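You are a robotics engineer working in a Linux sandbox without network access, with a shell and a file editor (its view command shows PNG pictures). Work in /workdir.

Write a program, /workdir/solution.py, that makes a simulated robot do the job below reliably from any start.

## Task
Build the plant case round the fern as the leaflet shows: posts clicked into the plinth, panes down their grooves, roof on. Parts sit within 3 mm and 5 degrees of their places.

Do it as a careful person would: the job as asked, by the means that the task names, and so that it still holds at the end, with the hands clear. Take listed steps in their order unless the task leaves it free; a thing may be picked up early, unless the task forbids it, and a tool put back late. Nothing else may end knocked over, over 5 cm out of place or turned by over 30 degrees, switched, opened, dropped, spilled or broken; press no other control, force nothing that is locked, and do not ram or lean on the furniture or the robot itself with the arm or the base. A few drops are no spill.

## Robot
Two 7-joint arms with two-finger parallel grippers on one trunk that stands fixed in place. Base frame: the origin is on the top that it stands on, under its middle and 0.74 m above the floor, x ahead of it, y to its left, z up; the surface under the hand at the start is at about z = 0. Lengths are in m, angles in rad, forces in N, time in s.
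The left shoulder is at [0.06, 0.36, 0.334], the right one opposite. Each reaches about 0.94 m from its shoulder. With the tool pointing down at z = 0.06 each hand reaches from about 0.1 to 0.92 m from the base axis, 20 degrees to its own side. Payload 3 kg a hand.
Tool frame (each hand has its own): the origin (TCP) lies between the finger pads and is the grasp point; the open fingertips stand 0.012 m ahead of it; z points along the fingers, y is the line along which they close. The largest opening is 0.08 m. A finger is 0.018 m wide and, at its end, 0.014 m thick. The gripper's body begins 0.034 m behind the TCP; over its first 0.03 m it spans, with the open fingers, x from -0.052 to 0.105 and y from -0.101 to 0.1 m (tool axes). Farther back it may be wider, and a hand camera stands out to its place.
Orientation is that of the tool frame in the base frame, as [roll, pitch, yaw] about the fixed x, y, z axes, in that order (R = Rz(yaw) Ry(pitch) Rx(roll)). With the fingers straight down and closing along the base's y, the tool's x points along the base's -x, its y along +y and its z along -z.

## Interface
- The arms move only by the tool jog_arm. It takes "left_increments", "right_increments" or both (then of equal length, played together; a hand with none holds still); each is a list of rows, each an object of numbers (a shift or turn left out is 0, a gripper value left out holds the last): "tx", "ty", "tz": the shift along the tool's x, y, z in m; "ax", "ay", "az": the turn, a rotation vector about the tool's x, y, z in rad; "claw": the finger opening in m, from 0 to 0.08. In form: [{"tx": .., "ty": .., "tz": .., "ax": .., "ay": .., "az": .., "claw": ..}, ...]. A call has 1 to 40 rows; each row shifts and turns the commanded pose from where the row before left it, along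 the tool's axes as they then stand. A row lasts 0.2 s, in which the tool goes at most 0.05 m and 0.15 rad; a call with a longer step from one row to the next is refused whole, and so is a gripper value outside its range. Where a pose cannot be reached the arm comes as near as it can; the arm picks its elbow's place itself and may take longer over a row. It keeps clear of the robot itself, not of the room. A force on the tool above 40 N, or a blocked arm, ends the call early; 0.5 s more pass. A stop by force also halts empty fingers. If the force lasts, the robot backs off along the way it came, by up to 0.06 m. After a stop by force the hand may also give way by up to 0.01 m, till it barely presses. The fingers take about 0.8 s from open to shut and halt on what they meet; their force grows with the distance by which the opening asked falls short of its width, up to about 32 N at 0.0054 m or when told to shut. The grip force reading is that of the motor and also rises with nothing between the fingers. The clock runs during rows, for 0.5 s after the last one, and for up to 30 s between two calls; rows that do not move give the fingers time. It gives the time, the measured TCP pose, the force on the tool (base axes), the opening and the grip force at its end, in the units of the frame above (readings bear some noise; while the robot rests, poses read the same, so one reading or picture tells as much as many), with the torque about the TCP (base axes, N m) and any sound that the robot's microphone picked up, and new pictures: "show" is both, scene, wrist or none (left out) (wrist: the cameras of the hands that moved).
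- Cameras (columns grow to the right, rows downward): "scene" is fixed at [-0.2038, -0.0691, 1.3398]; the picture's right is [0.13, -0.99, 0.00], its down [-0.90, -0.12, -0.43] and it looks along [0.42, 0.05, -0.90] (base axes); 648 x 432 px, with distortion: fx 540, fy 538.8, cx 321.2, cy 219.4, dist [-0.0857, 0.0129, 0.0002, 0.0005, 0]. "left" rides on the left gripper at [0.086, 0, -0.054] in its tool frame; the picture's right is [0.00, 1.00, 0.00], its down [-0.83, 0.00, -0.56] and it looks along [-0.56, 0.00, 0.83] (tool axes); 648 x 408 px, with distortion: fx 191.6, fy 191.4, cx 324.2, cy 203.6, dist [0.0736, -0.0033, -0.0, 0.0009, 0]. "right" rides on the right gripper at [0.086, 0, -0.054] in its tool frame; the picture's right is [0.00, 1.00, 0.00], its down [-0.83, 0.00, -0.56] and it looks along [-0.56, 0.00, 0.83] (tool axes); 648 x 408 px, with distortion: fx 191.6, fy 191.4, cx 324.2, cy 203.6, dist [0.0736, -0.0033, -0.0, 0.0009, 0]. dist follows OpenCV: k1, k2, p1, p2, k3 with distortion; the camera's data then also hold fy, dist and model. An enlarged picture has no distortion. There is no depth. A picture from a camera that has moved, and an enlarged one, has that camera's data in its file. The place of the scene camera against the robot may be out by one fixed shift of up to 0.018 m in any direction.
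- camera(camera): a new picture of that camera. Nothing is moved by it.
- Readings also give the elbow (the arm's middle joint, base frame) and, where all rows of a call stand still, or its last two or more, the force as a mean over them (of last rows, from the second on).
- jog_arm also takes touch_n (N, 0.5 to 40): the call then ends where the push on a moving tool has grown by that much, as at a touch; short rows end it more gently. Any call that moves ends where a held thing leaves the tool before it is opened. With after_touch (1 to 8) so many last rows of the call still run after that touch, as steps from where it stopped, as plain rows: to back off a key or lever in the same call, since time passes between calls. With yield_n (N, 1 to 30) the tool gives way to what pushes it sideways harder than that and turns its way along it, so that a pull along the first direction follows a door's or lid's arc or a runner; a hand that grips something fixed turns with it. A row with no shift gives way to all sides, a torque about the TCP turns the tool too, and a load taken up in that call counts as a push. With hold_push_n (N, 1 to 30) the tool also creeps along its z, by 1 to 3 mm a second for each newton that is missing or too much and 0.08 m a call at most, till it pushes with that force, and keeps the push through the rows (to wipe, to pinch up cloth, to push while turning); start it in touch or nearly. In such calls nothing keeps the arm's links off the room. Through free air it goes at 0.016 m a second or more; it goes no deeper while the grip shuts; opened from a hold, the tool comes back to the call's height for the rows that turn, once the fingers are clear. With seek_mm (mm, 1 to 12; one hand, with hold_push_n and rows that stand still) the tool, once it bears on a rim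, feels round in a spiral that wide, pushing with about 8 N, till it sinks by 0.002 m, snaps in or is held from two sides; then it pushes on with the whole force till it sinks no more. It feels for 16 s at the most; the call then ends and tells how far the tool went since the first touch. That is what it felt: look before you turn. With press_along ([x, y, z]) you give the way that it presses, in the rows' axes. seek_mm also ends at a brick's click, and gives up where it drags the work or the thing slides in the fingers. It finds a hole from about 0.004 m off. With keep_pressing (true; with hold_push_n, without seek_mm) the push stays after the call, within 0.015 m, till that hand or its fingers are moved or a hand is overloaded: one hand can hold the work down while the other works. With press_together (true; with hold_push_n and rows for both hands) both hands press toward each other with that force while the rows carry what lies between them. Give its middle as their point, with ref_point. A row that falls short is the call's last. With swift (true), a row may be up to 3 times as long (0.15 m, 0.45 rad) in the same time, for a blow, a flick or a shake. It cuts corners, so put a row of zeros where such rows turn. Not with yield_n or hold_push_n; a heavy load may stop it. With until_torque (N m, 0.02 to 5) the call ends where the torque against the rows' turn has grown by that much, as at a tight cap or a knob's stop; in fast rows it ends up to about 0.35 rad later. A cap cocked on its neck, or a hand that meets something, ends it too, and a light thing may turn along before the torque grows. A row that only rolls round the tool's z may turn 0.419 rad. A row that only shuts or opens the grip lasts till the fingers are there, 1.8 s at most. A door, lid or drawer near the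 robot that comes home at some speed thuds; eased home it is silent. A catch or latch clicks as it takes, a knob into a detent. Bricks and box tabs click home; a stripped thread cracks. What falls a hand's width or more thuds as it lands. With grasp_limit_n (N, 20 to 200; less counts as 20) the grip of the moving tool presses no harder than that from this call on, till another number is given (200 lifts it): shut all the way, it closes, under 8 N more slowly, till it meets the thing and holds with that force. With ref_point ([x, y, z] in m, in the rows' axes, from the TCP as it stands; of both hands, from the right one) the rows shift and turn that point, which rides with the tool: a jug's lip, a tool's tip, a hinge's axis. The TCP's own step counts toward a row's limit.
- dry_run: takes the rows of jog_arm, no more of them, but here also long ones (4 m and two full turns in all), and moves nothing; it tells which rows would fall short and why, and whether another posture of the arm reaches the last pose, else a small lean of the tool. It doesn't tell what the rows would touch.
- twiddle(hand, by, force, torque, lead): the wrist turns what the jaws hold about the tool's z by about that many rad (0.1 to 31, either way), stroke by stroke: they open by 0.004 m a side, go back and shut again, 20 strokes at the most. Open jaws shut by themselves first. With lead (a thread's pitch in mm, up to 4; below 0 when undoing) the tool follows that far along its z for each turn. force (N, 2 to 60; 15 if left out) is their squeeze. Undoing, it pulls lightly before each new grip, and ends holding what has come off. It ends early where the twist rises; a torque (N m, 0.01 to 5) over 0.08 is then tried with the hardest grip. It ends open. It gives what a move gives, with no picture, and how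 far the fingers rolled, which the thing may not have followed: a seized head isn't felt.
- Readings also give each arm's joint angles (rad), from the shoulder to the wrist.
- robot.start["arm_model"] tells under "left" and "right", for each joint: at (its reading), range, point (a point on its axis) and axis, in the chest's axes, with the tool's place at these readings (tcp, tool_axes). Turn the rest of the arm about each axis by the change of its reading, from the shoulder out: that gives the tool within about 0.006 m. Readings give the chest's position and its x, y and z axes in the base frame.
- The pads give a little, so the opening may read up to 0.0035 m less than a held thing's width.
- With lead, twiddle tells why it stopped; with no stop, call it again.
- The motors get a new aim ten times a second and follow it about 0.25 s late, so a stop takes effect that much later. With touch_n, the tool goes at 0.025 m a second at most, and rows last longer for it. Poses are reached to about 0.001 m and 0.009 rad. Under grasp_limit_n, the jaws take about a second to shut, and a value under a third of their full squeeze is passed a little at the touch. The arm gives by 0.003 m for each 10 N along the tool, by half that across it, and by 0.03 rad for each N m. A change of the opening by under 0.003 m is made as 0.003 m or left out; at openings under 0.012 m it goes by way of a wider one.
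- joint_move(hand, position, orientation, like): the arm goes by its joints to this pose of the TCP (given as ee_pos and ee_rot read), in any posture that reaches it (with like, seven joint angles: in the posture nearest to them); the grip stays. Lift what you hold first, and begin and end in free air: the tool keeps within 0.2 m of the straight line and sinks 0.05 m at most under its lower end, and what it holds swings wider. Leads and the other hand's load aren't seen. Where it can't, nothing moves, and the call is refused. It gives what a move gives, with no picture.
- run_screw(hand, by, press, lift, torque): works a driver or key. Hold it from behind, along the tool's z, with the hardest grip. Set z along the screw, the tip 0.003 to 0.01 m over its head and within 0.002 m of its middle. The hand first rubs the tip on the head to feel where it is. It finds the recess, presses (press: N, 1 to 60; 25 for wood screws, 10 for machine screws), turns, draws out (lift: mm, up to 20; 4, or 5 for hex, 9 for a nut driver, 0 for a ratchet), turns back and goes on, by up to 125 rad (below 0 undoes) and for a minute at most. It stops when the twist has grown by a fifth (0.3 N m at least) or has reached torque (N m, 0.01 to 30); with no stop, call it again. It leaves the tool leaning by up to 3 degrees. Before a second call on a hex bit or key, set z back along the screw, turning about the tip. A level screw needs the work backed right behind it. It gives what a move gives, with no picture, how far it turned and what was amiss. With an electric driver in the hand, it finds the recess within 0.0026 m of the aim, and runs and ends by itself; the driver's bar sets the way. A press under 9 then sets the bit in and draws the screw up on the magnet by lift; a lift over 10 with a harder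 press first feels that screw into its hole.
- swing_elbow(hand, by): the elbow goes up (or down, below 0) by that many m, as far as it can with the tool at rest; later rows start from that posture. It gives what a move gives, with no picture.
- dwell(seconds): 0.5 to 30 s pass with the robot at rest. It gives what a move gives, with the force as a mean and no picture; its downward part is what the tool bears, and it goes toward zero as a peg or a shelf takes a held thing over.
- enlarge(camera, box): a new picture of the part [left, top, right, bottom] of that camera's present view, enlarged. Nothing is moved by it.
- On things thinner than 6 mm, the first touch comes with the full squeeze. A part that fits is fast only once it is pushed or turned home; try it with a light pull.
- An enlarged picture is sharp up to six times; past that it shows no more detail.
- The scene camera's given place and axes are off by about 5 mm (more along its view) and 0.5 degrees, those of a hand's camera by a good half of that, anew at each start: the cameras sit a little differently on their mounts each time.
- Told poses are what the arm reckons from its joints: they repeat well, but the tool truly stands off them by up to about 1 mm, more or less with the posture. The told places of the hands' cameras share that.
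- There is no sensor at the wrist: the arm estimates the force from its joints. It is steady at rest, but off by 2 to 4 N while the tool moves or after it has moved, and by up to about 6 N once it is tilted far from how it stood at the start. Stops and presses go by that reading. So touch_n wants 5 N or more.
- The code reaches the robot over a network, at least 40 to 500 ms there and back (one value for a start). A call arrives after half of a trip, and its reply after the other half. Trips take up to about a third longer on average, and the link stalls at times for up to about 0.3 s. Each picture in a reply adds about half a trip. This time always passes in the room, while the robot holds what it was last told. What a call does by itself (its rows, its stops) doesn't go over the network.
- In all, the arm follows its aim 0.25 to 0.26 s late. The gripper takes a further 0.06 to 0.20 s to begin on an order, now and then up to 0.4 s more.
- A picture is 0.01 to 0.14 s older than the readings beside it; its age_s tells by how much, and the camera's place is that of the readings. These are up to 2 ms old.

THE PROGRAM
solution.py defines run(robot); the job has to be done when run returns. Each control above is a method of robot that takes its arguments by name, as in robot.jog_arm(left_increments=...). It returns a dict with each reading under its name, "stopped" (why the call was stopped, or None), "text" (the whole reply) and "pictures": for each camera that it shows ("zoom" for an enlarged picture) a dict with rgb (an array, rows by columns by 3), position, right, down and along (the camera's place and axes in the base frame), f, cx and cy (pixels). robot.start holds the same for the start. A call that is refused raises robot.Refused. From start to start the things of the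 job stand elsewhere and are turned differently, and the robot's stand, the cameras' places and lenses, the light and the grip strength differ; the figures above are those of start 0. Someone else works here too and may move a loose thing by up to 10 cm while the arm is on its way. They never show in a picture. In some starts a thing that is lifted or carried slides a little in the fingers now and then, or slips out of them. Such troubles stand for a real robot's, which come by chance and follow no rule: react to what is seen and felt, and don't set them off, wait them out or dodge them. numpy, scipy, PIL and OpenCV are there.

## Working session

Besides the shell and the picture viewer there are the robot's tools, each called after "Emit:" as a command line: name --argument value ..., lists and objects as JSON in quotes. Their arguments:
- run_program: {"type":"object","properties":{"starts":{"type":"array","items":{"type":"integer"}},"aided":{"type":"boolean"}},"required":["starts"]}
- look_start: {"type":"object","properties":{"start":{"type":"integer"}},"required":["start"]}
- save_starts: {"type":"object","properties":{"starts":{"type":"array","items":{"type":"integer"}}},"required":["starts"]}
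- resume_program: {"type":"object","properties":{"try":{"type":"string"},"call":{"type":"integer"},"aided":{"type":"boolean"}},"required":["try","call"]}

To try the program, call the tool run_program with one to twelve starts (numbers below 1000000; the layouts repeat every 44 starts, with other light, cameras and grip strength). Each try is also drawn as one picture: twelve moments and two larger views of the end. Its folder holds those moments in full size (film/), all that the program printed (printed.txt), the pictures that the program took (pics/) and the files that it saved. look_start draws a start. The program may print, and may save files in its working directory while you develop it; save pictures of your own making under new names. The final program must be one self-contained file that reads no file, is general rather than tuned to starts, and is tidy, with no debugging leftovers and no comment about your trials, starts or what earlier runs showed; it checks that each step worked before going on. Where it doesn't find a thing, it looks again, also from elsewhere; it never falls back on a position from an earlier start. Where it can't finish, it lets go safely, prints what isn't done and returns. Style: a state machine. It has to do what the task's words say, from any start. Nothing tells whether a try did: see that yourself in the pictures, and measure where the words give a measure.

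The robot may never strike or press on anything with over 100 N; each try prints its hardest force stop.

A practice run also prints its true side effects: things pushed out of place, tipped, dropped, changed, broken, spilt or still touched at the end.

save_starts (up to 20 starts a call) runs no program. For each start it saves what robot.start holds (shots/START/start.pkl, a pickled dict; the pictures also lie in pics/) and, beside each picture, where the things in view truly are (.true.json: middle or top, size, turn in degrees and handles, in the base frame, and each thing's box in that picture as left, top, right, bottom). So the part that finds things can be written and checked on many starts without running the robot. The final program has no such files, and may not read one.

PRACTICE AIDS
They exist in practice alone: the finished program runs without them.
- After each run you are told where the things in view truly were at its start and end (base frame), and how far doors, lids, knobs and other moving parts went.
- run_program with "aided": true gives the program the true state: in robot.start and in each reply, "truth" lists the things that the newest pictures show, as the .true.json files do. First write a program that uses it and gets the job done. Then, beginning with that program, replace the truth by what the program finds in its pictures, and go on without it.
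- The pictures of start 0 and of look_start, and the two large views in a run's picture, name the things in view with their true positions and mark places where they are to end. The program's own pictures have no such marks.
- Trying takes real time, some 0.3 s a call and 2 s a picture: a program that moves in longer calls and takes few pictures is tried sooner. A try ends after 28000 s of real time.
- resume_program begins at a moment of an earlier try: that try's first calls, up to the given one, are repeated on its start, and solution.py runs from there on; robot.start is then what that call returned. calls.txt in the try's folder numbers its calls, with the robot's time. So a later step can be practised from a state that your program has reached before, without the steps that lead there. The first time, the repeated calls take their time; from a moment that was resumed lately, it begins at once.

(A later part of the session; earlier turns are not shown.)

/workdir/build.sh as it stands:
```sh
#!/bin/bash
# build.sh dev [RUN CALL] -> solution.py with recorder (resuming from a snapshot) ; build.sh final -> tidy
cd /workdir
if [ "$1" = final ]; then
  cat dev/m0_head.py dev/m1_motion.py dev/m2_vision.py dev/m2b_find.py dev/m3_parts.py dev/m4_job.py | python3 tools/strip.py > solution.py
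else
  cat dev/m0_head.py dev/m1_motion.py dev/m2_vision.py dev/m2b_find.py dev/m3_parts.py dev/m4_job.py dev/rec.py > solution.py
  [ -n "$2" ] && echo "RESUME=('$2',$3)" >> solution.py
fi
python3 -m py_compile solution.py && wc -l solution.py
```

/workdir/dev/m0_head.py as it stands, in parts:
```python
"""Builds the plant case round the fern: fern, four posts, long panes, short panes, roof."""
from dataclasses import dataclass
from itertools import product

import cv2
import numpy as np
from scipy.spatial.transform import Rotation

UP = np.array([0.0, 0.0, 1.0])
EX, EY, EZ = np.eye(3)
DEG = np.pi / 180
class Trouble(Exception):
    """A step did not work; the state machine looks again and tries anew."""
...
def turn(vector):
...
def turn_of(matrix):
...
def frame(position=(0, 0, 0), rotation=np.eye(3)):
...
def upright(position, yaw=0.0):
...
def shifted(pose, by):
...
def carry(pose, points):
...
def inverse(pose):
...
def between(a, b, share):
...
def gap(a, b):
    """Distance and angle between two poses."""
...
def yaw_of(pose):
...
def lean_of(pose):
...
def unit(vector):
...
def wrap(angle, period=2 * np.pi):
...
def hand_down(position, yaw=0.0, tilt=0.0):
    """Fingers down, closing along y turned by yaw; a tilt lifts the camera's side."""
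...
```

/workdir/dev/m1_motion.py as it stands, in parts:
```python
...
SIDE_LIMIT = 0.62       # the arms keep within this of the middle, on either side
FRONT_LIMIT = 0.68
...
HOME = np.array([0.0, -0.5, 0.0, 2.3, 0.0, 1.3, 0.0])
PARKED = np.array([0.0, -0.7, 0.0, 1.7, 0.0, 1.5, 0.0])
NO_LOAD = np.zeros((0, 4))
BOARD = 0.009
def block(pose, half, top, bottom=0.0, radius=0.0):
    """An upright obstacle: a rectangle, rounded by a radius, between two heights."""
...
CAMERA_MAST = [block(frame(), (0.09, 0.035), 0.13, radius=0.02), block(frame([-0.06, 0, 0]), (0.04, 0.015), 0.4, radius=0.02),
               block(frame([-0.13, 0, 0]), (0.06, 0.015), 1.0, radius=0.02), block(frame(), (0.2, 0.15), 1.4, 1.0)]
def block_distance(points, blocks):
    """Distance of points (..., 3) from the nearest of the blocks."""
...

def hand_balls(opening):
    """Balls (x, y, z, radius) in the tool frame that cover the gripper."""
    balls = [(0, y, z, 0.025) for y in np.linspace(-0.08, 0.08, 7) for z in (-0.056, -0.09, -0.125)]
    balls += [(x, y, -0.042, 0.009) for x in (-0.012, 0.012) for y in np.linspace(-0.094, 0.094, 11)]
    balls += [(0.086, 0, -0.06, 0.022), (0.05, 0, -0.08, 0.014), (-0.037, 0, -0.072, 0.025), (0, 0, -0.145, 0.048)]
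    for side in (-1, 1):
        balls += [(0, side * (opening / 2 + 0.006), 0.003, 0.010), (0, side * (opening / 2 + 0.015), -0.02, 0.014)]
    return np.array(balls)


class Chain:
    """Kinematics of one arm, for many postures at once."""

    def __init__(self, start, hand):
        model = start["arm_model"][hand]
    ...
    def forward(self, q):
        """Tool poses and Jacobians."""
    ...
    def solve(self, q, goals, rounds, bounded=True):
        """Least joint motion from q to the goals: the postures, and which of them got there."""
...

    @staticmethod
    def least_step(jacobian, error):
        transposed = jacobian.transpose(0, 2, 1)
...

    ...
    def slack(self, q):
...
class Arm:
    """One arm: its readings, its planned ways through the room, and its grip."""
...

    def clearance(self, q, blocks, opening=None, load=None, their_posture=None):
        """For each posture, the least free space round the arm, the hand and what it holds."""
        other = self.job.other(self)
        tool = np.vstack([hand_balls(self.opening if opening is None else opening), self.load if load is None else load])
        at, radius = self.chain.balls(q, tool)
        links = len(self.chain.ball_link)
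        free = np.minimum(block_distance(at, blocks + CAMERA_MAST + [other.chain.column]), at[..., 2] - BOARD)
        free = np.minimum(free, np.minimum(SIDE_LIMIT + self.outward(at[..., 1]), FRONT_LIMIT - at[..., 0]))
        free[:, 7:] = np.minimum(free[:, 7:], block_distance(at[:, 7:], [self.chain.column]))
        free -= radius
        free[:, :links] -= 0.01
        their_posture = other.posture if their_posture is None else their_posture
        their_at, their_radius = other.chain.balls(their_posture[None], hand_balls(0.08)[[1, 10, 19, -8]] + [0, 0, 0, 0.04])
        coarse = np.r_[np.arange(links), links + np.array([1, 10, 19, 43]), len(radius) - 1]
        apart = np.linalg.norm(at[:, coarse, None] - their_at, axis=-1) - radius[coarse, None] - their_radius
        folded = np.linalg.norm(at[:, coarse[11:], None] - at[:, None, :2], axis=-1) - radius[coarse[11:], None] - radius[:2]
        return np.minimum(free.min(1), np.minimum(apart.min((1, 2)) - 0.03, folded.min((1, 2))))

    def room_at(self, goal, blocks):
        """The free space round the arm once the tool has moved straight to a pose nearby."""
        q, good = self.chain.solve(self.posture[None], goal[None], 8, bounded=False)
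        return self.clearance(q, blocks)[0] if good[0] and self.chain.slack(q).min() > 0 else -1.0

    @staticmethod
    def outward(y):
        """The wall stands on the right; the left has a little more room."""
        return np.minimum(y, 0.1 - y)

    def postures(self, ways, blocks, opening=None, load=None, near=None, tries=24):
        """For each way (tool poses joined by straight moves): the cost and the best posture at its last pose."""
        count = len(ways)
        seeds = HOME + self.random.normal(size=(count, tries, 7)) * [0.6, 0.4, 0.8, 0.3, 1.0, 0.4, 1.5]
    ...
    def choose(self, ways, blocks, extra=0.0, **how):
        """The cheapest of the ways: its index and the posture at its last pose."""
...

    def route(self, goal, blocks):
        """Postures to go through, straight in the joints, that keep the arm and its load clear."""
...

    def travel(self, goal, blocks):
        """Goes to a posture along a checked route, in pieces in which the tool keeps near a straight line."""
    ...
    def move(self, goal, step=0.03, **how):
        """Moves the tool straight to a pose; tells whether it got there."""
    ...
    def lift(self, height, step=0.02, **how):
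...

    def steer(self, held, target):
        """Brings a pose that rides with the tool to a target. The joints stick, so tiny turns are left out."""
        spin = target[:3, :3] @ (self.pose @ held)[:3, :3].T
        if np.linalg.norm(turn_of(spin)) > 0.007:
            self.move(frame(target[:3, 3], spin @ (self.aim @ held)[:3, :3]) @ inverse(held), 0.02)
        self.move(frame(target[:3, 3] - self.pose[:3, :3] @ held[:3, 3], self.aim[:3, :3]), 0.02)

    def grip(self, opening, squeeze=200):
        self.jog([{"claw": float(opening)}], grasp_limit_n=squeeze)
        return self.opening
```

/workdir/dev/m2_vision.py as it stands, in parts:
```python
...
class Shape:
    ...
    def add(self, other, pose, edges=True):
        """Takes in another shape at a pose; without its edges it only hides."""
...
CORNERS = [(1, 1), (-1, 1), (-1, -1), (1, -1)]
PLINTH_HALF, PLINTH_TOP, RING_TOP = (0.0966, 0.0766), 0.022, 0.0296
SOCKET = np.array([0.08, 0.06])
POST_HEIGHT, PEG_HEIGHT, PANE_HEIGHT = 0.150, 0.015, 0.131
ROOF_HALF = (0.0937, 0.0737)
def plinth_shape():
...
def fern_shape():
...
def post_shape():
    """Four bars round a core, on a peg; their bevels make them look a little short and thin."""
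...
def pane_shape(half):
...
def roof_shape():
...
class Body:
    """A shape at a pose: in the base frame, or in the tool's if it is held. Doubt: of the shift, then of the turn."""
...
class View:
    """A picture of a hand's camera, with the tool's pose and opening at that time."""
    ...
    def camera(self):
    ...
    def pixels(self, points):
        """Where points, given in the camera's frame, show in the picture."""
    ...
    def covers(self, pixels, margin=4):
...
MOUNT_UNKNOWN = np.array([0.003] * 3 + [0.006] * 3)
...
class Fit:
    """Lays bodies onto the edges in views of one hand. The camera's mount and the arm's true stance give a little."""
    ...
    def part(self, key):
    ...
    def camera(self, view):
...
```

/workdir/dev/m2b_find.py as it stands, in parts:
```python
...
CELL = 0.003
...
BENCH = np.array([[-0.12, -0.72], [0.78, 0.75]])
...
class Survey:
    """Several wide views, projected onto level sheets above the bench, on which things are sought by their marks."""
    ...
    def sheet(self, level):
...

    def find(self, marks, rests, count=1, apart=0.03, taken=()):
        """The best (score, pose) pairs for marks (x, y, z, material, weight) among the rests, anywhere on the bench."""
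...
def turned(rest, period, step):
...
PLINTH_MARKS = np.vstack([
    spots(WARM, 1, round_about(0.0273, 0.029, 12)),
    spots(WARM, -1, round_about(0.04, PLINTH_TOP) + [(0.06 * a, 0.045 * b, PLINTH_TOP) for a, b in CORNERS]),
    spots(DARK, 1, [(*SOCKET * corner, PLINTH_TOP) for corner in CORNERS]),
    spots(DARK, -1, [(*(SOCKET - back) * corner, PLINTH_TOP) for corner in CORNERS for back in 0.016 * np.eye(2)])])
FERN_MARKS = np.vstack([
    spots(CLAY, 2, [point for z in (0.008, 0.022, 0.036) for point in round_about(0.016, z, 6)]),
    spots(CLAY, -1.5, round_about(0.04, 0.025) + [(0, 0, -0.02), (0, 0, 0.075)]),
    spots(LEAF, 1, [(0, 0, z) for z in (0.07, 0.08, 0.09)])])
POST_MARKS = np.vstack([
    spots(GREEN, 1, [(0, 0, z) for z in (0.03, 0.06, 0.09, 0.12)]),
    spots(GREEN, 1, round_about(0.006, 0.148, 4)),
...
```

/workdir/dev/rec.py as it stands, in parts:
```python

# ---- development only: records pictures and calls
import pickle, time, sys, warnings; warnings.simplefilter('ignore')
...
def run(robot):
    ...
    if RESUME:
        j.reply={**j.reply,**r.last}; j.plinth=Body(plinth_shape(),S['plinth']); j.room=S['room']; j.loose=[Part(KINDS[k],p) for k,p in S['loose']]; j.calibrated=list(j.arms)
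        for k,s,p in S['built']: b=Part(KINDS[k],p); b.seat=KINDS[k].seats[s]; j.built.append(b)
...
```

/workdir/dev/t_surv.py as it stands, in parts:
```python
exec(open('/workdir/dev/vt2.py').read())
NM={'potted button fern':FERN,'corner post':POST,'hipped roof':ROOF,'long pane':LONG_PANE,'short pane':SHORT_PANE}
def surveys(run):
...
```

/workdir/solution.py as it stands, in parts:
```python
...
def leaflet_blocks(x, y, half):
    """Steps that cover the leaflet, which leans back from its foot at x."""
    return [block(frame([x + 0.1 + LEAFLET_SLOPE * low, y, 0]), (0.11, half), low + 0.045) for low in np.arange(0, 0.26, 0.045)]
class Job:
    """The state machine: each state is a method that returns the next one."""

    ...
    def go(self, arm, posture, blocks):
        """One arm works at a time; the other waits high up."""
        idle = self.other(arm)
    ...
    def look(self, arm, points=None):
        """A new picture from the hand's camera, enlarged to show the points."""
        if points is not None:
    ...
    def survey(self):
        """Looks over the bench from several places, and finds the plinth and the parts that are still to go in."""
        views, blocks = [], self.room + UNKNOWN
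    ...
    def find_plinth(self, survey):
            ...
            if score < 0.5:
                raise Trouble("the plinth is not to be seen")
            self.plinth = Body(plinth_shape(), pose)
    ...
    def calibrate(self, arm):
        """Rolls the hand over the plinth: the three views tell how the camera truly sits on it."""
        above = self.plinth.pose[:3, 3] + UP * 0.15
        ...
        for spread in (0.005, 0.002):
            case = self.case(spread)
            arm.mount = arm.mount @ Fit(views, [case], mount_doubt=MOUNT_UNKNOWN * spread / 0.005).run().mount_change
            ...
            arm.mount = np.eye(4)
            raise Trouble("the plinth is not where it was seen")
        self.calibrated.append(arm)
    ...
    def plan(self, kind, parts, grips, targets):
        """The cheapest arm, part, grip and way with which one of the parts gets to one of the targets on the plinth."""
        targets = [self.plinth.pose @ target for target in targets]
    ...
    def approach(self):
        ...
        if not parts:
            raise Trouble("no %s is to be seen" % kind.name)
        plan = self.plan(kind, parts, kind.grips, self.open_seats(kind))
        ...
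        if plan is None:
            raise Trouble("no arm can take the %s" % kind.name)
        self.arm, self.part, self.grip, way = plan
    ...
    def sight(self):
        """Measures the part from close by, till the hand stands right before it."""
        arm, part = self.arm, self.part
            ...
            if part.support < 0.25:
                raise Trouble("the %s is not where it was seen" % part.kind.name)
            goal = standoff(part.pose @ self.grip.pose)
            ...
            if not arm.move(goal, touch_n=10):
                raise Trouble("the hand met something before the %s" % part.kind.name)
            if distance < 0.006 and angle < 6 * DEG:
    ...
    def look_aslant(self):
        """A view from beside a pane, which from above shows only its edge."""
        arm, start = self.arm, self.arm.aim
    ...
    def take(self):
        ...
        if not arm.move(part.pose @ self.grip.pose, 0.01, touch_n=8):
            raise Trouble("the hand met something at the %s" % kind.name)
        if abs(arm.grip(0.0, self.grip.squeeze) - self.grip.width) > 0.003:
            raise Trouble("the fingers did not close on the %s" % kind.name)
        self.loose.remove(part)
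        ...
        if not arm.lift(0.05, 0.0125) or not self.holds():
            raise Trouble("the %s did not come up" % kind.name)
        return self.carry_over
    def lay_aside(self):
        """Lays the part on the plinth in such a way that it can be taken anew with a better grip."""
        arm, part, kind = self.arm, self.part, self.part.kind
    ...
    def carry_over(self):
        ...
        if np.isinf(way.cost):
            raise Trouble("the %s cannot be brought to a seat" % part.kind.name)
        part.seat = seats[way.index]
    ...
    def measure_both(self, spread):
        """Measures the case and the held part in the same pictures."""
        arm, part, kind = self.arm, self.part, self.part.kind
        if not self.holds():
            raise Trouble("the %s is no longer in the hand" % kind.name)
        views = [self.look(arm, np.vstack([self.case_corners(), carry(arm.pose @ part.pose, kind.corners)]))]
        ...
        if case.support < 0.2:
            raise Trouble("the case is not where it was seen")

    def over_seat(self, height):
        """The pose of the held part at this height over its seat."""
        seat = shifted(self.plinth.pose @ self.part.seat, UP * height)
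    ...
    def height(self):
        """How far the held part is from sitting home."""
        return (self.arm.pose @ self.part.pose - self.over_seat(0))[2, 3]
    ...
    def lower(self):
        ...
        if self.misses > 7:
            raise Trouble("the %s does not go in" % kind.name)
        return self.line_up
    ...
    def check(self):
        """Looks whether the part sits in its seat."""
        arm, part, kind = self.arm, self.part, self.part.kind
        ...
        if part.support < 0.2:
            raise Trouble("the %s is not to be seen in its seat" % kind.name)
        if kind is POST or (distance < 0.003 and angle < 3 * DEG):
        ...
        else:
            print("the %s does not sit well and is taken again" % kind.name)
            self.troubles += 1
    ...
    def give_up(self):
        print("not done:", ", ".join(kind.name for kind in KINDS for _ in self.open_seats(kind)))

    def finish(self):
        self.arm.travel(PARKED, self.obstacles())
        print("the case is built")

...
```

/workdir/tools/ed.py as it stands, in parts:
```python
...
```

```bash
cd /workdir; cat > dev/t_surv2.py <<'E'
exec(open('/workdir/dev/t_surv.py').read())
def refine(part,views):
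    kind=part.kind; mid=carry(part.pose,UP*kind.size[2]/2)
    vs=[v for v in views if v.covers(v.pixels(carry(inverse(v.camera),mid)),20)]
    vs=sorted(vs,key=lambda v:np.linalg.norm(v.camera[:3,3]-mid))[:3]
    if not vs: return
    tries=[]
    lying=lean_of(part.pose)>30*DEG
    for twist in (0,-30,30) if kind is POST and not lying else (0,):
        b=Body(kind.shape,part.pose@upright((0,0,0),twist*DEG),doubt(0.003,0.003 if kind is FERN else 0.001,5 if lying else 0.7,0 if kind is FERN and not lying else 8 if kind is POST else 4))
        Fit(vs,[b]).run(); tries.append(b)
    b=max(tries,key=lambda b:b.support); part.pose,part.support,part.seen=b.pose,b.support,b.seen
for run in sys.argv[1:]:
    g=surveys(run)[0]; th=things(g); S=Survey(g); print(run); t=time.time()
    for kind in KINDS:
        out=[]
        for score,pose in S.find(kind.marks,kind.rests,len(kind.seats)+3):
            if score<0.3: continue
            p=Part(kind,pose); refine(p,g); out.append('%.2f/%.2f %s'%(score,p.support,label(p,th).replace('false','F').replace('corner ','').replace('potted button ','').replace('TRUE','T')))
        print('  ',kind.name,' | '.join(out))
    print('   %.1fs'%(time.time()-t),flush=True)
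E
(python3 dev/t_surv2.py 020_start4 020_start0 020_start1 020_start20 020_start24 > /tmp/a.txt &  python3 dev/t_surv2.py 020_start28 020_start33 020_start37 020_start41 020_start16 > /tmp/b.txt; wait); cat /tmp/a.txt /tmp/b.txt
```

```text
020_start4
   fern 0.70/0.32 T d2 | 0.42/0.18 F near fern 38 | 0.34/0.25 F near fern 39
   post 0.91/0.53 T d1 | 0.89/0.49 T d1 | 0.84/0.48 T d2 | 0.75/0.60 T d1 | 0.45/0.25 F near long pane 67 | 0.43/0.33 F near post 18 | 0.39/0.05 F
   long pane 0.78/0.54 T d4 | 0.76/0.52 T d5 | 0.58/0.25 F near post 13 | 0.52/0.32 F near post 17 | 0.46/0.22 F near post 35
   short pane 0.70/0.26 F near post 37 | 0.66/0.38 F near long pane 16 | 0.59/0.41 F near long pane 16 | 0.57/0.27 F near post 29 | 0.56/0.51 T d3
   roof 0.74/0.62 T d1 | 0.34/0.03 F | 0.34/0.03 F | 0.34/0.07 F
   8.4s
020_start0
   fern 0.61/0.29 T d3 | 0.40/0.19 F near fern 34 | 0.32/0.20 F near fern 38 | 0.32/0.07 F
   post 0.89/0.55 T d2 | 0.85/0.49 T d1 | 0.84/0.55 T d1 | 0.77/0.51 T d1 | 0.45/0.21 F near short pane 54 | 0.43/0.03 F | 0.43/0.14 F near long pane 30
   long pane 0.81/0.52 T d2 | 0.78/0.55 T d2 | 0.56/0.24 F near short pane 18 | 0.54/0.24 F near post 14 | 0.52/0.32 F near short pane 12
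   short pane 0.80/0.47 T d2 | 0.77/0.54 T d2 | 0.66/0.42 F near long pane 18 | 0.65/0.39 F near long pane 21 | 0.58/0.27 F near long pane 23
   roof 0.86/0.57 T d3 | 0.42/0.07 F | 0.42/0.12 F | 0.41/0.08 F
   8.4s
020_start1
   fern 0.74/0.51 T d2 | 0.56/0.18 F near fern 32 | 0.49/0.19 F near fern 33 | 0.47/0.13 F near fern 45
   post 0.84/0.58 T d1 | 0.84/0.57 T d1 | 0.80/0.46 T d1 | 0.80/0.54 T d2 | 0.46/0.26 F near short pane 47 | 0.43/0.03 F | 0.43/0.26 F near long pane 67
   long pane 0.83/0.58 T d1 | 0.81/0.55 T d2 | 0.59/0.28 F near post 15 | 0.59/0.28 F near post 15 | 0.54/0.20 F near short pane 13
   short pane 0.80/0.57 T d1 | 0.79/0.48 T d1 | 0.69/0.44 F near long pane 19 | 0.64/0.42 F near long pane 21 | 0.62/0.40 F near long pane 18
   roof 0.82/0.66 T d2 | 0.41/0.05 F | 0.40/0.07 F | 0.39/0.03 F
   9.2s
020_start20
   fern 0.68/0.31 T d1 | 0.39/0.16 F near fern 39 | 0.33/0.07 F | 0.30/0.14 F near fern 33
   post 0.91/0.47 T d1 | 0.89/0.57 T d1 | 0.81/0.53 T d1 | 0.77/0.60 T d2 | 0.46/0.24 F near short pane 48 | 0.44/0.03 F | 0.43/0.25 F near short pane 45
   long pane 0.74/0.49 T d2 | 0.70/0.53 T d2 | 0.57/0.25 F near post 15 | 0.56/0.23 F near short pane 21 | 0.54/0.32 F near short pane 21
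   short pane 0.83/0.43 T d2 | 0.77/0.49 T d2 | 0.64/0.41 F near long pane 22 | 0.64/0.26 F near long pane 19 | 0.62/0.39 F near long pane 19
   roof 0.85/0.56 T d1 | 0.39/0.08 F | 0.39/0.06 F | 0.38/0.05 F
   8.9s
020_start24
   fern 0.71/0.39 T d4 | 0.50/0.16 F near fern 24 | 0.39/0.05 F near fern 29 | 0.39/0.23 F near fern 33
   post 0.91/0.41 T d4 | 0.91/0.42 T d2 | 0.87/0.43 T d3 | 0.86/0.45 T d2 | 0.45/0.02 F | 0.44/0.13 F | 0.41/0.06 F
   long pane 0.72/0.42 T d2 | 0.68/0.51 T d2 | 0.53/0.17 F near post 15 | 0.48/0.21 F near post 18 | 0.43/0.27 F near short pane 19
   short pane 0.65/0.43 T d2 | 0.61/0.55 T d2 | 0.61/0.38 F near long pane 19 | 0.58/0.23 F near long pane 22 | 0.54/0.39 F near long pane 21
   roof 0.88/0.56 T d3 | 0.42/0.06 F | 0.42/0.04 F | 0.41/0.04 F
   10.0s
020_start28
   fern 0.65/0.35 T d3 | 0.37/0.17 F near fern 35
   post 0.90/0.50 T d1 | 0.86/0.49 T d1 | 0.82/0.64 T d0 | 0.72/0.51 T d1 | 0.45/0.04 F | 0.43/0.25 F near long pane 73 | 0.40/0.25 F near long pane 70
   long pane 0.83/0.59 T d2 | 0.79/0.58 T d1 | 0.51/0.21 F near post 19 | 0.50/0.27 F near post 15 | 0.49/0.37 F near short pane 20
   short pane 0.71/0.56 T d1 | 0.70/0.48 T d1 | 0.63/0.46 F near long pane 20 | 0.62/0.26 F near post 29 | 0.60/0.42 F near long pane 20
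   roof 0.84/0.57 T d1 | 0.37/0.08 F | 0.37/0.05 F | 0.36/0.13 F
   8.0s
020_start33
   fern 0.79/0.55 T d2 | 0.56/0.15 F near fern 33 | 0.52/0.14 T d3 | 0.44/0.12 F near fern 43
   post 0.86/0.55 T d1 | 0.84/0.51 T d1 | 0.82/0.61 T d0 | 0.82/0.52 T d1 | 0.44/0.23 F near long pane 68 | 0.44/0.24 F near long pane 72 | 0.42/0.04 F
   long pane 0.81/0.51 T d1 | 0.72/0.55 T d1 | 0.56/0.23 F near post 15 | 0.55/0.33 F near short pane 21 | 0.54/0.22 F near short pane 21
   short pane 0.83/0.47 T d1 | 0.82/0.52 T d1 | 0.66/0.42 F near long pane 20 | 0.65/0.41 F near long pane 20 | 0.58/0.35 F near long pane 19
   roof 0.84/0.57 T d1 | 0.41/0.06 F | 0.40/0.07 F | 0.39/0.05 F
   8.1s
020_start37
   fern 0.66/0.27 T d3 | 0.40/0.16 F near fern 40 | 0.35/0.06 F | 0.33/0.08 F
   post 0.90/0.60 T d1 | 0.85/0.51 T d1 | 0.84/0.62 T d1 | 0.82/0.54 T d1 | 0.43/0.03 F | 0.43/0.21 F near long pane 72 | 0.42/0.20 F near long pane 76
   long pane 0.81/0.48 T d2 | 0.76/0.49 T d3 | 0.59/0.30 F near post 14 | 0.57/0.33 F near post 14 | 0.52/0.21 F near short pane 22
   short pane 0.80/0.41 T d2 | 0.70/0.47 T d3 | 0.64/0.38 F near long pane 21 | 0.60/0.34 F near long pane 22 | 0.58/0.38 F near long pane 18
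   roof 0.90/0.63 T d1 | 0.41/0.07 F | 0.39/0.05 F | 0.39/0.07 F
   8.8s
020_start41
   fern 0.66/0.35 T d2 | 0.40/0.13 F | 0.39/0.06 F | 0.38/0.11 F near fern 34
   post 0.93/0.54 T d2 | 0.92/0.58 T d1 | 0.85/0.61 T d1 | 0.84/0.50 T d2 | 0.45/0.23 F near short pane 47 | 0.44/0.28 F near short pane 45 | 0.44/0.24 F near long pane 69
   long pane 0.80/0.53 T d2 | 0.77/0.58 T d2 | 0.56/0.34 F near short pane 13 | 0.54/0.24 F near short pane 20 | 0.52/0.29 F near post 14
   short pane 0.85/0.45 T d1 | 0.82/0.53 T d2 | 0.70/0.42 F near long pane 19 | 0.66/0.43 F near long pane 21 | 0.57/0.31 F near long pane 20
   roof 0.89/0.60 T d2 | 0.50/0.05 F | 0.47/0.05 F | 0.41/0.07 F
   9.0s
020_start16
   fern 0.72/0.34 T d5 | 0.46/0.22 F near fern 61 | 0.44/0.13 F near fern 13 | 0.39/0.19 F near fern 42
   post 0.93/0.48 T d2 | 0.88/0.57 T d1 | 0.81/0.53 T d2 | 0.78/0.58 T d1 | 0.50/0.23 F near short pane 46 | 0.45/0.27 F near long pane 69 | 0.44/0.02 F
   long pane 0.86/0.51 T d2 | 0.76/0.55 T d2 | 0.58/0.24 F near short pane 21 | 0.57/0.29 F near post 19 | 0.54/0.22 F near post 16
   short pane 0.82/0.47 T d2 | 0.73/0.54 T d1 | 0.64/0.28 F near long pane 19 | 0.63/0.42 F near long pane 22 | 0.62/0.40 F near long pane 19
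   roof 0.80/0.58 T d1 | 0.41/0.08 F | 0.40/0.06 F | 0.39/0.05 F
   10.0s
```

```bash
cd /workdir; python3 - <<'E'
exec(open('/workdir/dev/t_surv.py').read())
g=surveys('020_start24')[1]; th=things(g)
for t in th['corner post']: print(t)
show([v.rgb[:,:,::-1].astype(np.uint8) for v in g[:4]],2)
E
```

```text
{'name': 'corner post', 'centre': [0.215, 0.39, 0.087], 'size': [0.018, 0.018, 0.15], 'yaw': -90.0, 'tilt': 0, 'foot_top_z': [0.012, 0.162]}
{'name': 'corner post', 'centre': [0.215, 0.32, 0.087], 'size': [0.018, 0.018, 0.15], 'yaw': -90.0, 'tilt': 0, 'foot_top_z': [0.012, 0.162]}
{'name': 'corner post', 'centre': [0.418, 0.204, 0.018], 'size': [0.018, 0.018, 0.15], 'yaw': -102.0, 'tilt': 90, 'foot_top_z': [0.009, 0.027]}
{'name': 'corner post', 'centre': [0.422, 0.045, 0.082], 'size': [0.018, 0.018, 0.15], 'yaw': -86.0, 'tilt': 0, 'foot_top_z': [0.007, 0.157]}
```

View /workdir/view/m1.png

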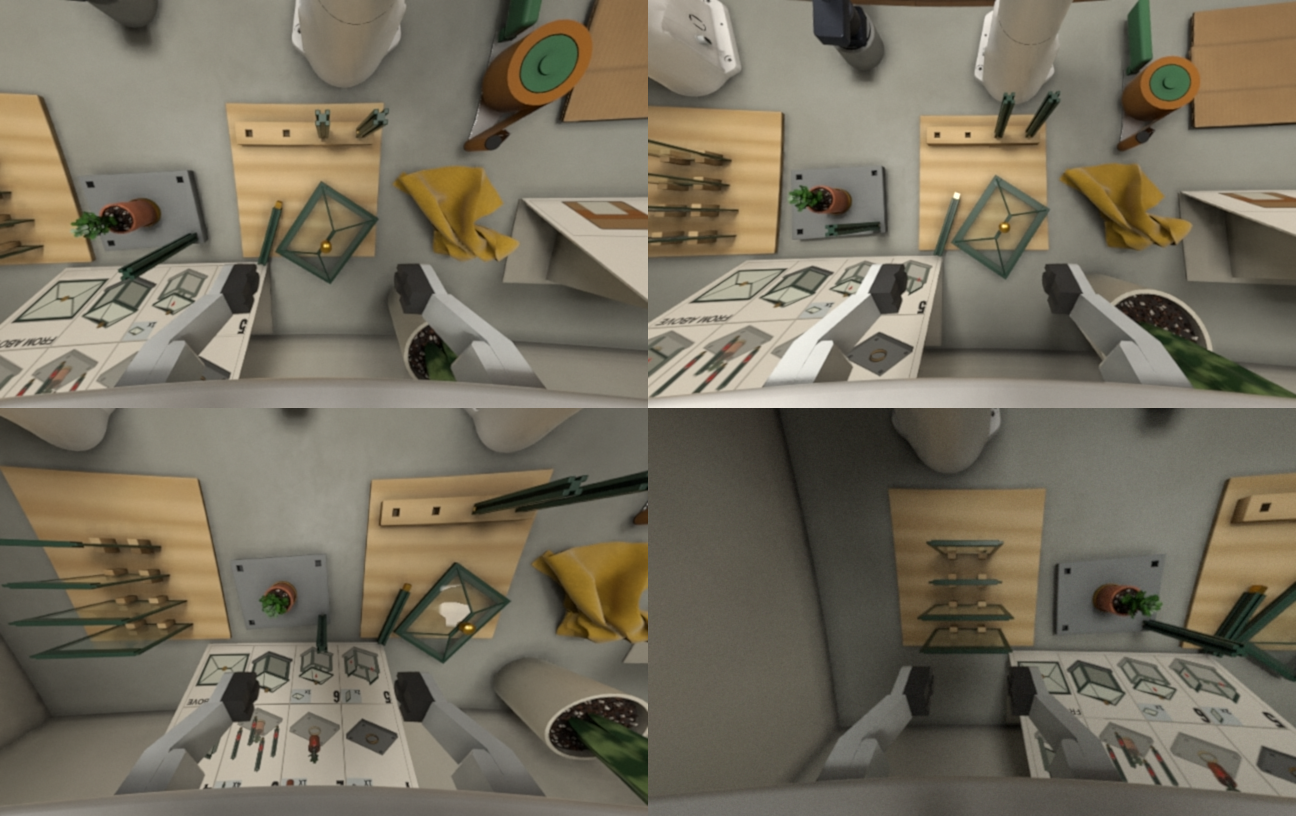

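```bash
cd /workdir; mkdir -p bak/020 && cp dev/m*.py dev/rec.py bak/020/; cat > /tmp/e1.py <<'E'
exec(open('/workdir/tools/ed.py').read())
rep(H,"from itertools import product\n","from functools import lru_cache\nfrom itertools import product\n")
rep(H,"from scipy.spatial.transform import Rotation\n","from scipy.sparse.csgraph import dijkstra\nfrom scipy.spatial.transform import Rotation\n")

rep(M,"""        free = np.minimum(block_distance(at, blocks + CAMERA_MAST + [other.chain.column]), at[..., 2] - BOARD)
""","""        floor = np.where((np.arange(len(radius)) - links) // 4 == FINGER_BALLS // 4, -0.003, BOARD)
        free = np.minimum(block_distance(at, blocks + CAMERA_MAST + [other.chain.column]), at[..., 2] - floor)
""")
sub(M,"def hand_balls(opening):","class Chain:",'''def hand_balls(opening):
    """Balls (x, y, z, radius) in the tool frame that cover the gripper; the first four are the fingers."""
    balls = [(0, side * (opening / 2 + out), z, radius) for out, z, radius in ((0.006, 0.003, 0.01), (0.015, -0.02, 0.014))
             for side in (-1, 1)]
    balls += [(0, y, z, 0.025) for y in np.linspace(-0.08, 0.08, 7) for z in (-0.056, -0.09, -0.125)]
    balls += [(x, y, -0.042, 0.009) for x in (-0.012, 0.012) for y in np.linspace(-0.094, 0.094, 11)]
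    balls += [(0.086, 0, -0.06, 0.022), (0.05, 0, -0.08, 0.014), (-0.037, 0, -0.072, 0.025), (0, 0, -0.145, 0.048)]
    return np.array(balls)


HAND_OUTLINE = np.array([(0, -0.08, -0.09, 0.065), (0, 0, -0.09, 0.065), (0, 0.08, -0.09, 0.065), (0.086, 0, -0.06, 0.062)])


''')
sub(M,"    def clearance(self, q, blocks,","    @staticmethod\n    def outward",'''    def clearance(self, q, blocks, opening=None, load=None, their_posture=None):
        """For each posture, the least free space round the arm, the hand and what it holds."""
        other, links = self.job.other(self), len(self.chain.ball_link)
        tool = np.vstack([hand_balls(self.opening if opening is None else opening), self.load if load is None else load])
        at, radius = self.chain.balls(q, tool)
        floor = np.full(len(radius), BOARD)
        floor[links:links + 4] = -0.003
        free = np.minimum(block_distance(at, blocks + CAMERA_MAST + [other.chain.column]), at[..., 2] - floor)
        free = np.minimum(free, np.minimum(SIDE_LIMIT + self.outward(at[..., 1]), FRONT_LIMIT - at[..., 0]))
        free[:, 7:] = np.minimum(free[:, 7:], block_distance(at[:, 7:], [self.chain.column]))
        free -= radius
        free[:, :links] -= 0.01
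        their_posture = other.posture if their_posture is None else their_posture
        their_at, their_radius = other.chain.balls(their_posture[None], HAND_OUTLINE)
        coarse = np.r_[np.arange(links), links + np.array([0, 5, 14, 23, 47]), len(radius) - 1]
        apart = np.linalg.norm(at[:, coarse, None] - their_at, axis=-1) - radius[coarse, None] - their_radius
        folded = np.linalg.norm(at[:, coarse[11:], None] - at[:, None, :2], axis=-1) - radius[coarse[11:], None] - radius[:2]
        return np.minimum(free.min(1), np.minimum(apart.min((1, 2)) - 0.03, folded.min((1, 2))))

    def room_along(self, poses, blocks, load=None):
        """The least free space round the arm while the tool moves straight through these poses."""
        postures = [self.posture]
        for a, b in zip([self.pose] + poses, poses):
            for share in (0.25, 0.5, 0.75, 1.0):
                q, good = self.chain.solve(postures[-1][None], between(a, b, share)[None], 5, bounded=False)
                if not good[0] or self.chain.slack(q).min() < -0.025:
                    return -1.0
                postures.append(q[0])
        return self.clearance(np.array(postures[1:]), blocks, load=load).min()

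''')
sub(M,"    def route(self, goal, blocks):","    def travel(self, goal, blocks):",'''    def vias(self, ends, count, blocks):
        """Free postures to go by: some above either end, the others round the line between them."""
        near = np.repeat(ends, count // 6, 0)
        raised = self.chain.forward(near)[0]
        raised[:, :3, 3] += self.random.uniform((-0.03, -0.03, 0.02), (0.03, 0.03, 0.25), (len(near), 3))
        spread = self.random.uniform(0.1, 0.7, (count, 1))
        vias = ends[0] + self.random.uniform(0.1, 0.9, (count, 1)) * (ends[1] - ends[0])
        vias += (self.random.normal(size=vias.shape) + [0, -0.7, 0, -0.7, 0, 0.3, 0]) * spread
        vias = np.clip(np.vstack([self.chain.solve(near, raised, 8)[0], vias]), self.chain.low, self.chain.high)
        return vias[self.clearance(vias, blocks) > 0.015]

    def route(self, goal, blocks):
        """Postures to go through, straight in the joints, that keep the arm and its load clear."""
        nodes = np.array([self.posture, goal])
        for count in (0, 90, 360):
            nodes = np.vstack([nodes, self.vias(nodes[:2], count, blocks)]) if count else nodes
            needs = np.minimum(self.clearance(nodes, blocks) - 0.003, 0.02)

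            @lru_cache(None)
            def free(a, b):
                share = np.linspace(0, 1, int(np.abs(nodes[b] - nodes[a]).max() / 0.04) + 6)
                need = np.minimum(0.02, np.minimum(needs[a] + 0.1 * share, needs[b] + 0.1 * (1 - share)))
                return all((self.clearance(nodes[a] + share[some, None] * (nodes[b] - nodes[a]), blocks) > need[some]).all()
                           for some in (slice(2, None, 5), slice(None)))

            lengths = np.linalg.norm(nodes[:, None] - nodes, axis=2) + 0.3
            for _ in range(1 + 3 * count):
                onward, path = dijkstra(lengths, indices=1, return_predecessors=True)[1], [0]
                while path[-1] != 1:
                    path.append(onward[path[-1]])
                blocked = [leg for leg in zip(path, path[1:]) if not free(*leg)]
                if not blocked:
                    return nodes[path[1:]]
                for a, b in blocked:
                    lengths[a, b] = lengths[b, a] = 1e3
        raise Trouble("the %s arm has no free way" % self.hand)

''')
sub(M,"    def steer(self, held, target):","    def grip(self",'''    def steer(self, held, target):
        """Brings a pose that rides with the tool to a target. The joints stick, so tiny turns are left out."""
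        spin = target[:3, :3] @ (self.pose @ held)[:3, :3].T
        if np.linalg.norm(turn_of(spin)) > 0.007:
            self.move(frame(target[:3, 3], spin @ (self.aim @ held)[:3, :3]) @ inverse(held), 0.02, touch_n=12)
        self.move(frame(target[:3, 3] - self.pose[:3, :3] @ held[:3, 3], self.aim[:3, :3]), 0.02, touch_n=12)

    def settle(self, held, target):
        """The arm stands a little off its aim: shifts the aim till the readings show the pose over the target."""
        for _ in range(3):
            miss = (target - self.pose @ held)[:3, 3] * [1, 1, 0]
            if np.linalg.norm(miss) > 0.0003:
                self.move(shifted(self.aim, np.clip(miss, -0.002, 0.002)))

''')
E
python3 /tmp/e1.py; grep -n "coarse\|HAND_OUTLINE" dev/m1_motion.py
```

```text
43:HAND_OUTLINE = np.array([(0, -0.08, -0.09, 0.065), (0, 0, -0.09, 0.065), (0, 0.08, -0.09, 0.065), (0.086, 0, -0.06, 0.062)])
164:        their_at, their_radius = other.chain.balls(their_posture[None], HAND_OUTLINE)
165:        coarse = np.r_[np.arange(links), links + np.array([0, 5, 14, 23, 47]), len(radius) - 1]
166:        apart = np.linalg.norm(at[:, coarse, None] - their_at, axis=-1) - radius[coarse, None] - their_radius
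167:        folded = np.linalg.norm(at[:, coarse[11:], None] - at[:, None, :2], axis=-1) - radius[coarse[11:], None] - radius[:2]
```

```bash
cd /workdir; cat > /tmp/e2.py <<'E'
exec(open('/workdir/tools/ed.py').read())
rep(M,"other.chain.balls(their_posture[None], HAND_OUTLINE)","other.chain.balls(their_posture[None], np.vstack([HAND_OUTLINE, other.load[::7]]))")
rep(F,'''    def find(self, marks, rests,''','''    def nearest_views(self, point):
        views = [view for view in self.views if view.covers(view.pixels(carry(inverse(view.camera), point)), 20)]
        return sorted(views, key=lambda view: np.linalg.norm(view.camera[:3, 3] - point))[:3]

    def score(self, marks, pose):
        """How well the marks show at one pose."""
        total = 0.0
        for point, (material, weight) in zip(carry(pose, marks[:, :3]), marks[:, 3:]):
            i, j = np.clip(np.round((point[:2] - BENCH[0]) / CELL).astype(int), 0, np.array(self.grid.shape[:2]) - 1)
            total += weight * self.sheet(round(point[2] / 0.005))[int(material)][i, j]
        return total / np.maximum(marks[:, 4], 0).sum()

    def find(self, marks, rests,''')
E
python3 /tmp/e2.py
cat > dev/m3_parts.py <<'E'


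# ---------------------------------------------------------------- the parts

@dataclass(eq=False)
class Grip:
    pose: np.ndarray    # of the tool, in the part's frame
    width: float        # of what the fingers hold
    cost: float = 0.0
    squeeze: float = 200


@dataclass(eq=False)
class Kind:
    """A kind of part. Its frame has the origin under its middle and z along its height."""
    name: str
    shape: Shape
    tiers: list         # boxes that cover it, the widest first: half length, half width, height
    period: int         # degrees about z after which it is the same again
    marks: np.ndarray
    rests: list         # the ways in which it may stand
    least_merit: float  # of its colours' score times its edges' support, seen from afar
    grips: list
    opening: float      # of the fingers round it
    seats: list         # in the plinth's frame
    depth: float        # how far it sinks into a seat
    rise: float         # how far over a seat it is brought at first
    vantage: tuple = (0.0, 0.006)       # how far back from a seat's mouth, and how far over it, both are seen well
    falls: list = ()            # the ways in which it may lie after a fall
    spare_grips: list = ()      # grips with which it can only be laid aside
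    asides: list = ()           # where it is then laid, in the plinth's frame

    @property
    def size(self):
        return np.max(self.tiers, 0)

    @property
    def corners(self):
        x, y, z = self.size
        return np.array(list(product((-x, x), (-y, y), (0, z))))

    @property
    def balls(self):
        """Middles of balls of BALL radius that fill it."""
        halves = np.maximum(self.size * [1, 1, 0.5] - 0.01, 0)
        spans = [np.linspace(-half, half, 1 + int(np.ceil(half / 0.014))) for half in halves]
        return np.array(list(product(*spans))) + UP * self.size[2] / 2


BALL = 0.016
LYING = turn(EY * 90 * DEG)
FERN = Kind(
    "fern", fern_shape(), [(0.0275, 0.0275, 0.101)], 15, FERN_MARKS,
    rests=[frame(UP * 0.004), frame(UP * PLINTH_TOP)] + turned(frame(UP * 0.028, LYING), 360, 15), least_merit=0.11,
    grips=[Grip(hand_down(UP * 0.042, 0, tilt * DEG), 0.0542, cost, 20) for tilt, cost in ((65, 0.0), (61, 1.5), (72, 2.0))]
    + [Grip(hand_down(UP * height, 0, tilt * DEG), 0.049, 12, 20) for height, tilt in ((0.076, 0), (0.081, 22))],
    opening=0.074, seats=[frame(UP * PLINTH_TOP)], depth=0.0076, rise=0.05,
    spare_grips=[Grip(hand_down(UP * height, 0, tilt * DEG) @ upright((0, 0, 0), roll), width, cost)
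                 for height, tilt, width, cost in ((0.042, 100, 0.0542, 0), (0.02, 100, 0.0495, 1), (0.02, 128, 0.0495, 1))
                 for roll in (0, np.pi)],
    asides=[upright((0.062 * a, -0.048 * b, PLINTH_TOP + 0.0275), b * 90 * DEG) @ frame(rotation=LYING) for a, b in CORNERS])
POST = Kind(
    "post", post_shape(), [(0.009, 0.009, POST_HEIGHT)], 90, POST_MARKS, rests=[frame(UP * 0.01)], least_merit=0.2,
    grips=[Grip(hand_down(UP * height, 0, tilt * DEG), 0.018, cost) for height, tilt, cost in (
        (0.126, 0, 0), (0.126, 20, 0), (0.126, 40, 0.5), (0.135, 25, 2), (0.135, 45, 2.5))],
    opening=0.04, seats=[frame([*SOCKET * corner, PLINTH_TOP - PEG_HEIGHT]) for corner in CORNERS], depth=PEG_HEIGHT, rise=0.17,
    falls=[rest for height in (0.012, 0.025) for rest in turned(frame([-0.08, 0, height], LYING), 180, 4)])
LONG_PANE, SHORT_PANE = (Kind(
    name, pane_shape(half), [(half, 0.004, PANE_HEIGHT)], 180, pane_marks(half),
    rests=turned(frame(UP * BOARD), 180, 5), least_merit=0.2,
    grips=[Grip(hand_down([0.0545 - half, 0, 0.107]), 0.004)],      # under the rail, where the camera sees the pane's end
    opening=0.03, seats=[upright((side * x, side * y, PLINTH_TOP), yaw) for side in (1, -1)],
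    depth=POST_HEIGHT - PEG_HEIGHT, rise=0.18, vantage=(0.009, 0.015))
    for name, half, x, y, yaw in (("long pane", 0.0745, 0, SOCKET[1], 0), ("short pane", 0.0545, SOCKET[0], 0, 90 * DEG)))
ROOF = Kind(
    "roof", roof_shape(), [(*ROOF_HALF, 0.022), (0.072, 0.051, 0.037), (0.05, 0.026, 0.052), (0.012, 0.012, 0.076)], 180, ROOF_MARKS,
    rests=turned(frame(UP * BOARD), 180, 4), least_merit=0.15,
    grips=[Grip(hand_down(UP * 0.065, 90 * DEG), 0.022)],       # the camera then sees past its long side
    opening=0.05, seats=[frame(UP * POST_HEIGHT)], depth=0.007, rise=0.052, vantage=(0.035, 0.015),
    falls=turned(frame(UP * 0.154), 180, 4))
PANES = (LONG_PANE, SHORT_PANE)
KINDS = [FERN, POST, LONG_PANE, SHORT_PANE, ROOF]       # in the leaflet's order


def room_taken(kind, pose, margin=0.0):
    """Upright blocks that cover a part."""
    level = upright(pose[:3, 3] * [1, 1, 0], np.arctan2(*pose[1::-1, np.argmin(np.abs(pose[2, ::2])) * 2]))
    blocks = []
    for x, y, z in kind.tiers:
        corners = carry(inverse(level) @ pose, list(product((-x, x), (-y, y), (0, z))))
        low, high = corners.min(0), corners.max(0)
        blocks.append(block(level @ frame((low + high) / 2), (high - low)[:2] / 2, high[2], radius=margin))
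    return blocks


def doubt(across, up, lean, spin):
    return np.array([across, across, up, lean * DEG, lean * DEG, spin * DEG])


def nearest_turn(kind, pose, like):
    """Of the poses in which the part looks as it does at this one, the one that is nearest to another."""
    twist = yaw_of(inverse(pose) @ like)
    return pose @ upright((0, 0, 0), twist if kind is FERN else twist - wrap(twist, kind.period * DEG))


def standoff(tool):
    """From where the hand comes to a grip, and where it goes from it: from the side if it lies that flat."""
    return tool @ frame(-EZ * 0.06) if lean_of(tool) < 125 * DEG else shifted(tool, UP * 0.07)


@dataclass
class Way:
    """How the hand gets to a part at a pose, and away with it; or back the other way."""
    cost: float
    index: int = 0              # which of the poses it serves
    pose: np.ndarray = None     # of the part, turned as the grip needs it
    posture: np.ndarray = None  # where the way begins


LIFT = 0.05     # a part is drawn up this far from where it was taken


def best_way(arm, kind, grip, poses, blocks, rise=None, extra=None, **how):
    """The cheapest way for an arm to take a part from one of the poses or, from a rise above it, to put it there."""
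    options = [(k, pose @ upright((0, 0, 0), yaw * DEG)) for k, pose in enumerate(poses) for yaw in range(0, 360, kind.period)]
    options = [(k, pose) for k, pose in options if (pose @ grip)[2, 2] < 0.1 and abs((pose @ grip)[2, 1]) < 0.55]
    if not options:
        return Way(np.inf)
    ways = [[shifted(pose @ grip, UP * (rise or LIFT)), pose @ grip, standoff(pose @ grip)] for _, pose in options]
    costs, postures = arm.postures([way[::-1] for way in ways] if rise else ways, blocks, kind.opening, NO_LOAD, **how)
    costs += [10 * abs(way[1][2, 1]) + (extra[k] if extra else 0) for way, (k, _) in zip(ways, options)]
    best = np.argmin(costs)
    return Way(costs[best], *options[best], postures[best])


class Part(Body):
    def __init__(self, kind, pose):
        super().__init__(kind.shape, pose)
        self.kind, self.seat, self.origin = kind, None, pose

    @property
    def middle(self):
        return carry(self.pose, UP * self.kind.size[2] / 2)

    @property
    def lies(self):
        return lean_of(self.pose) > 30 * DEG

    def guesses(self):
        """The poses in which it would look much the same from afar."""
        if self.kind is not POST:
            return [self.pose]
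        if self.lies:
            return [self.pose, self.pose @ frame(UP * (POST_HEIGHT + PEG_HEIGHT), turn(EY * np.pi))]
        return [self.pose @ upright((0, 0, 0), twist * DEG) for twist in (0, -30, 30)]

    def locate(self, views, guesses, others=(), scales=(1, 0.4)):
        """Fits the loose part to the views, from the best of the guesses."""
        kind = self.kind
        if self.lies:
            spread = doubt(0.004, 0.004, 6, 5)
        elif kind in (FERN, ROOF):
            spread = doubt(0.004, 0.004, 1.5, 0 if kind is FERN else 5)
        else:
            spread = doubt(0.004, 0.0015, 0.7, 10 if kind is POST else 5)
        bodies = [Body(kind.shape, guess) for guess in guesses]
        for body, scale in product(bodies, scales):
            body.doubt = scale * spread
            FIT(Fit(views, [body], others).run())
        best = max(bodies, key=lambda body: body.support)
        self.pose, self.support = nearest_turn(kind, best.pose, self.pose), best.support

    def locate_in_hand(self, view, grip):
        """Fits the held part to a view. Between the pads it may have slid down or swung, but no more than that."""
        taken = inverse(grip)
        change = self.pose @ grip
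        last = frame(change[:3, 3] * [1, 0, 1], turn(EY * turn_of(change[:3, :3])[1])) @ taken
        guesses = [last] + [frame(rotation=turn(EY * swing * DEG)) @ last for swing in (-8, 8)]
        guesses += [frame(rotation=last[:3, :3] @ grip[:3, :3]) @ taken @ frame(-UP * slide) for slide in np.arange(-1, 5) * 0.007]
        bodies = [Body(self.shape, guess, HELD_DOUBT, held=True) for guess in guesses]
        for body in bodies:
            Fit([view], [body]).run()
        bodies[0].support += 0.02
        self.pose = max(bodies, key=lambda body: body.support).pose


HELD_DOUBT = np.array([0.002, 0.0004, 0.002, 0.7 * DEG, 3 * DEG, 0.7 * DEG])
E
cat > dev/m4_job.py <<'E'


# ---------------------------------------------------------------- the job

STATIONS = [((0.34, 0.33, 0.34), 22), ((0.46, 0.25, 0.36), 38), ((0.33, 0.06, 0.34), 15)]     # left hand: place, tilt
UNKNOWN = [block(frame([0.36, 0, 0]), (0.2, 0.55), 0.24)]
HOVER = 0.004           # a part is lined up this far over its seat's mouth
TIGHT = -0.004          # the least room for a short move; the balls round the hand are a little generous
FEELS = [(0, 0), (0, 0), (1, 0), (-1, 0), (0, 1), (0, -1), (2, 0), (-2, 0), (1, 1), (-1, -1), (1, -1), (-1, 1)]     # mm
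MOST_TROUBLES = 3


def leaflet_blocks(x, y, half):
    """Steps that cover the leaflet, which leans back from its foot at x."""
    return [block(frame([x + 0.1 + LEAFLET_SLOPE * low, y, 0]), (0.11, half), low + 0.045) for low in np.arange(0, 0.26, 0.045)]


class Job:
    """The state machine: each state is a method that returns the next one."""

    def __init__(self, robot):
        self.robot, self.reply = robot, robot.start
        self.arms = [Arm(self, hand) for hand in ("left", "right")]
        self.eyes = {arm: View(robot.start["pictures"][arm.hand], arm) for arm in self.arms}
        self.room = leaflet_blocks(0.49, 0, 0.3)
        self.plinth = None
        self.loose, self.built, self.calibrated = [], [], []
        self.arm = self.part = self.grip = None
        self.seating = True
        self.troubles = self.misses = 0
        self.heard = []
        self.random = np.random.default_rng(0)

    def run(self):
        state = self.begin
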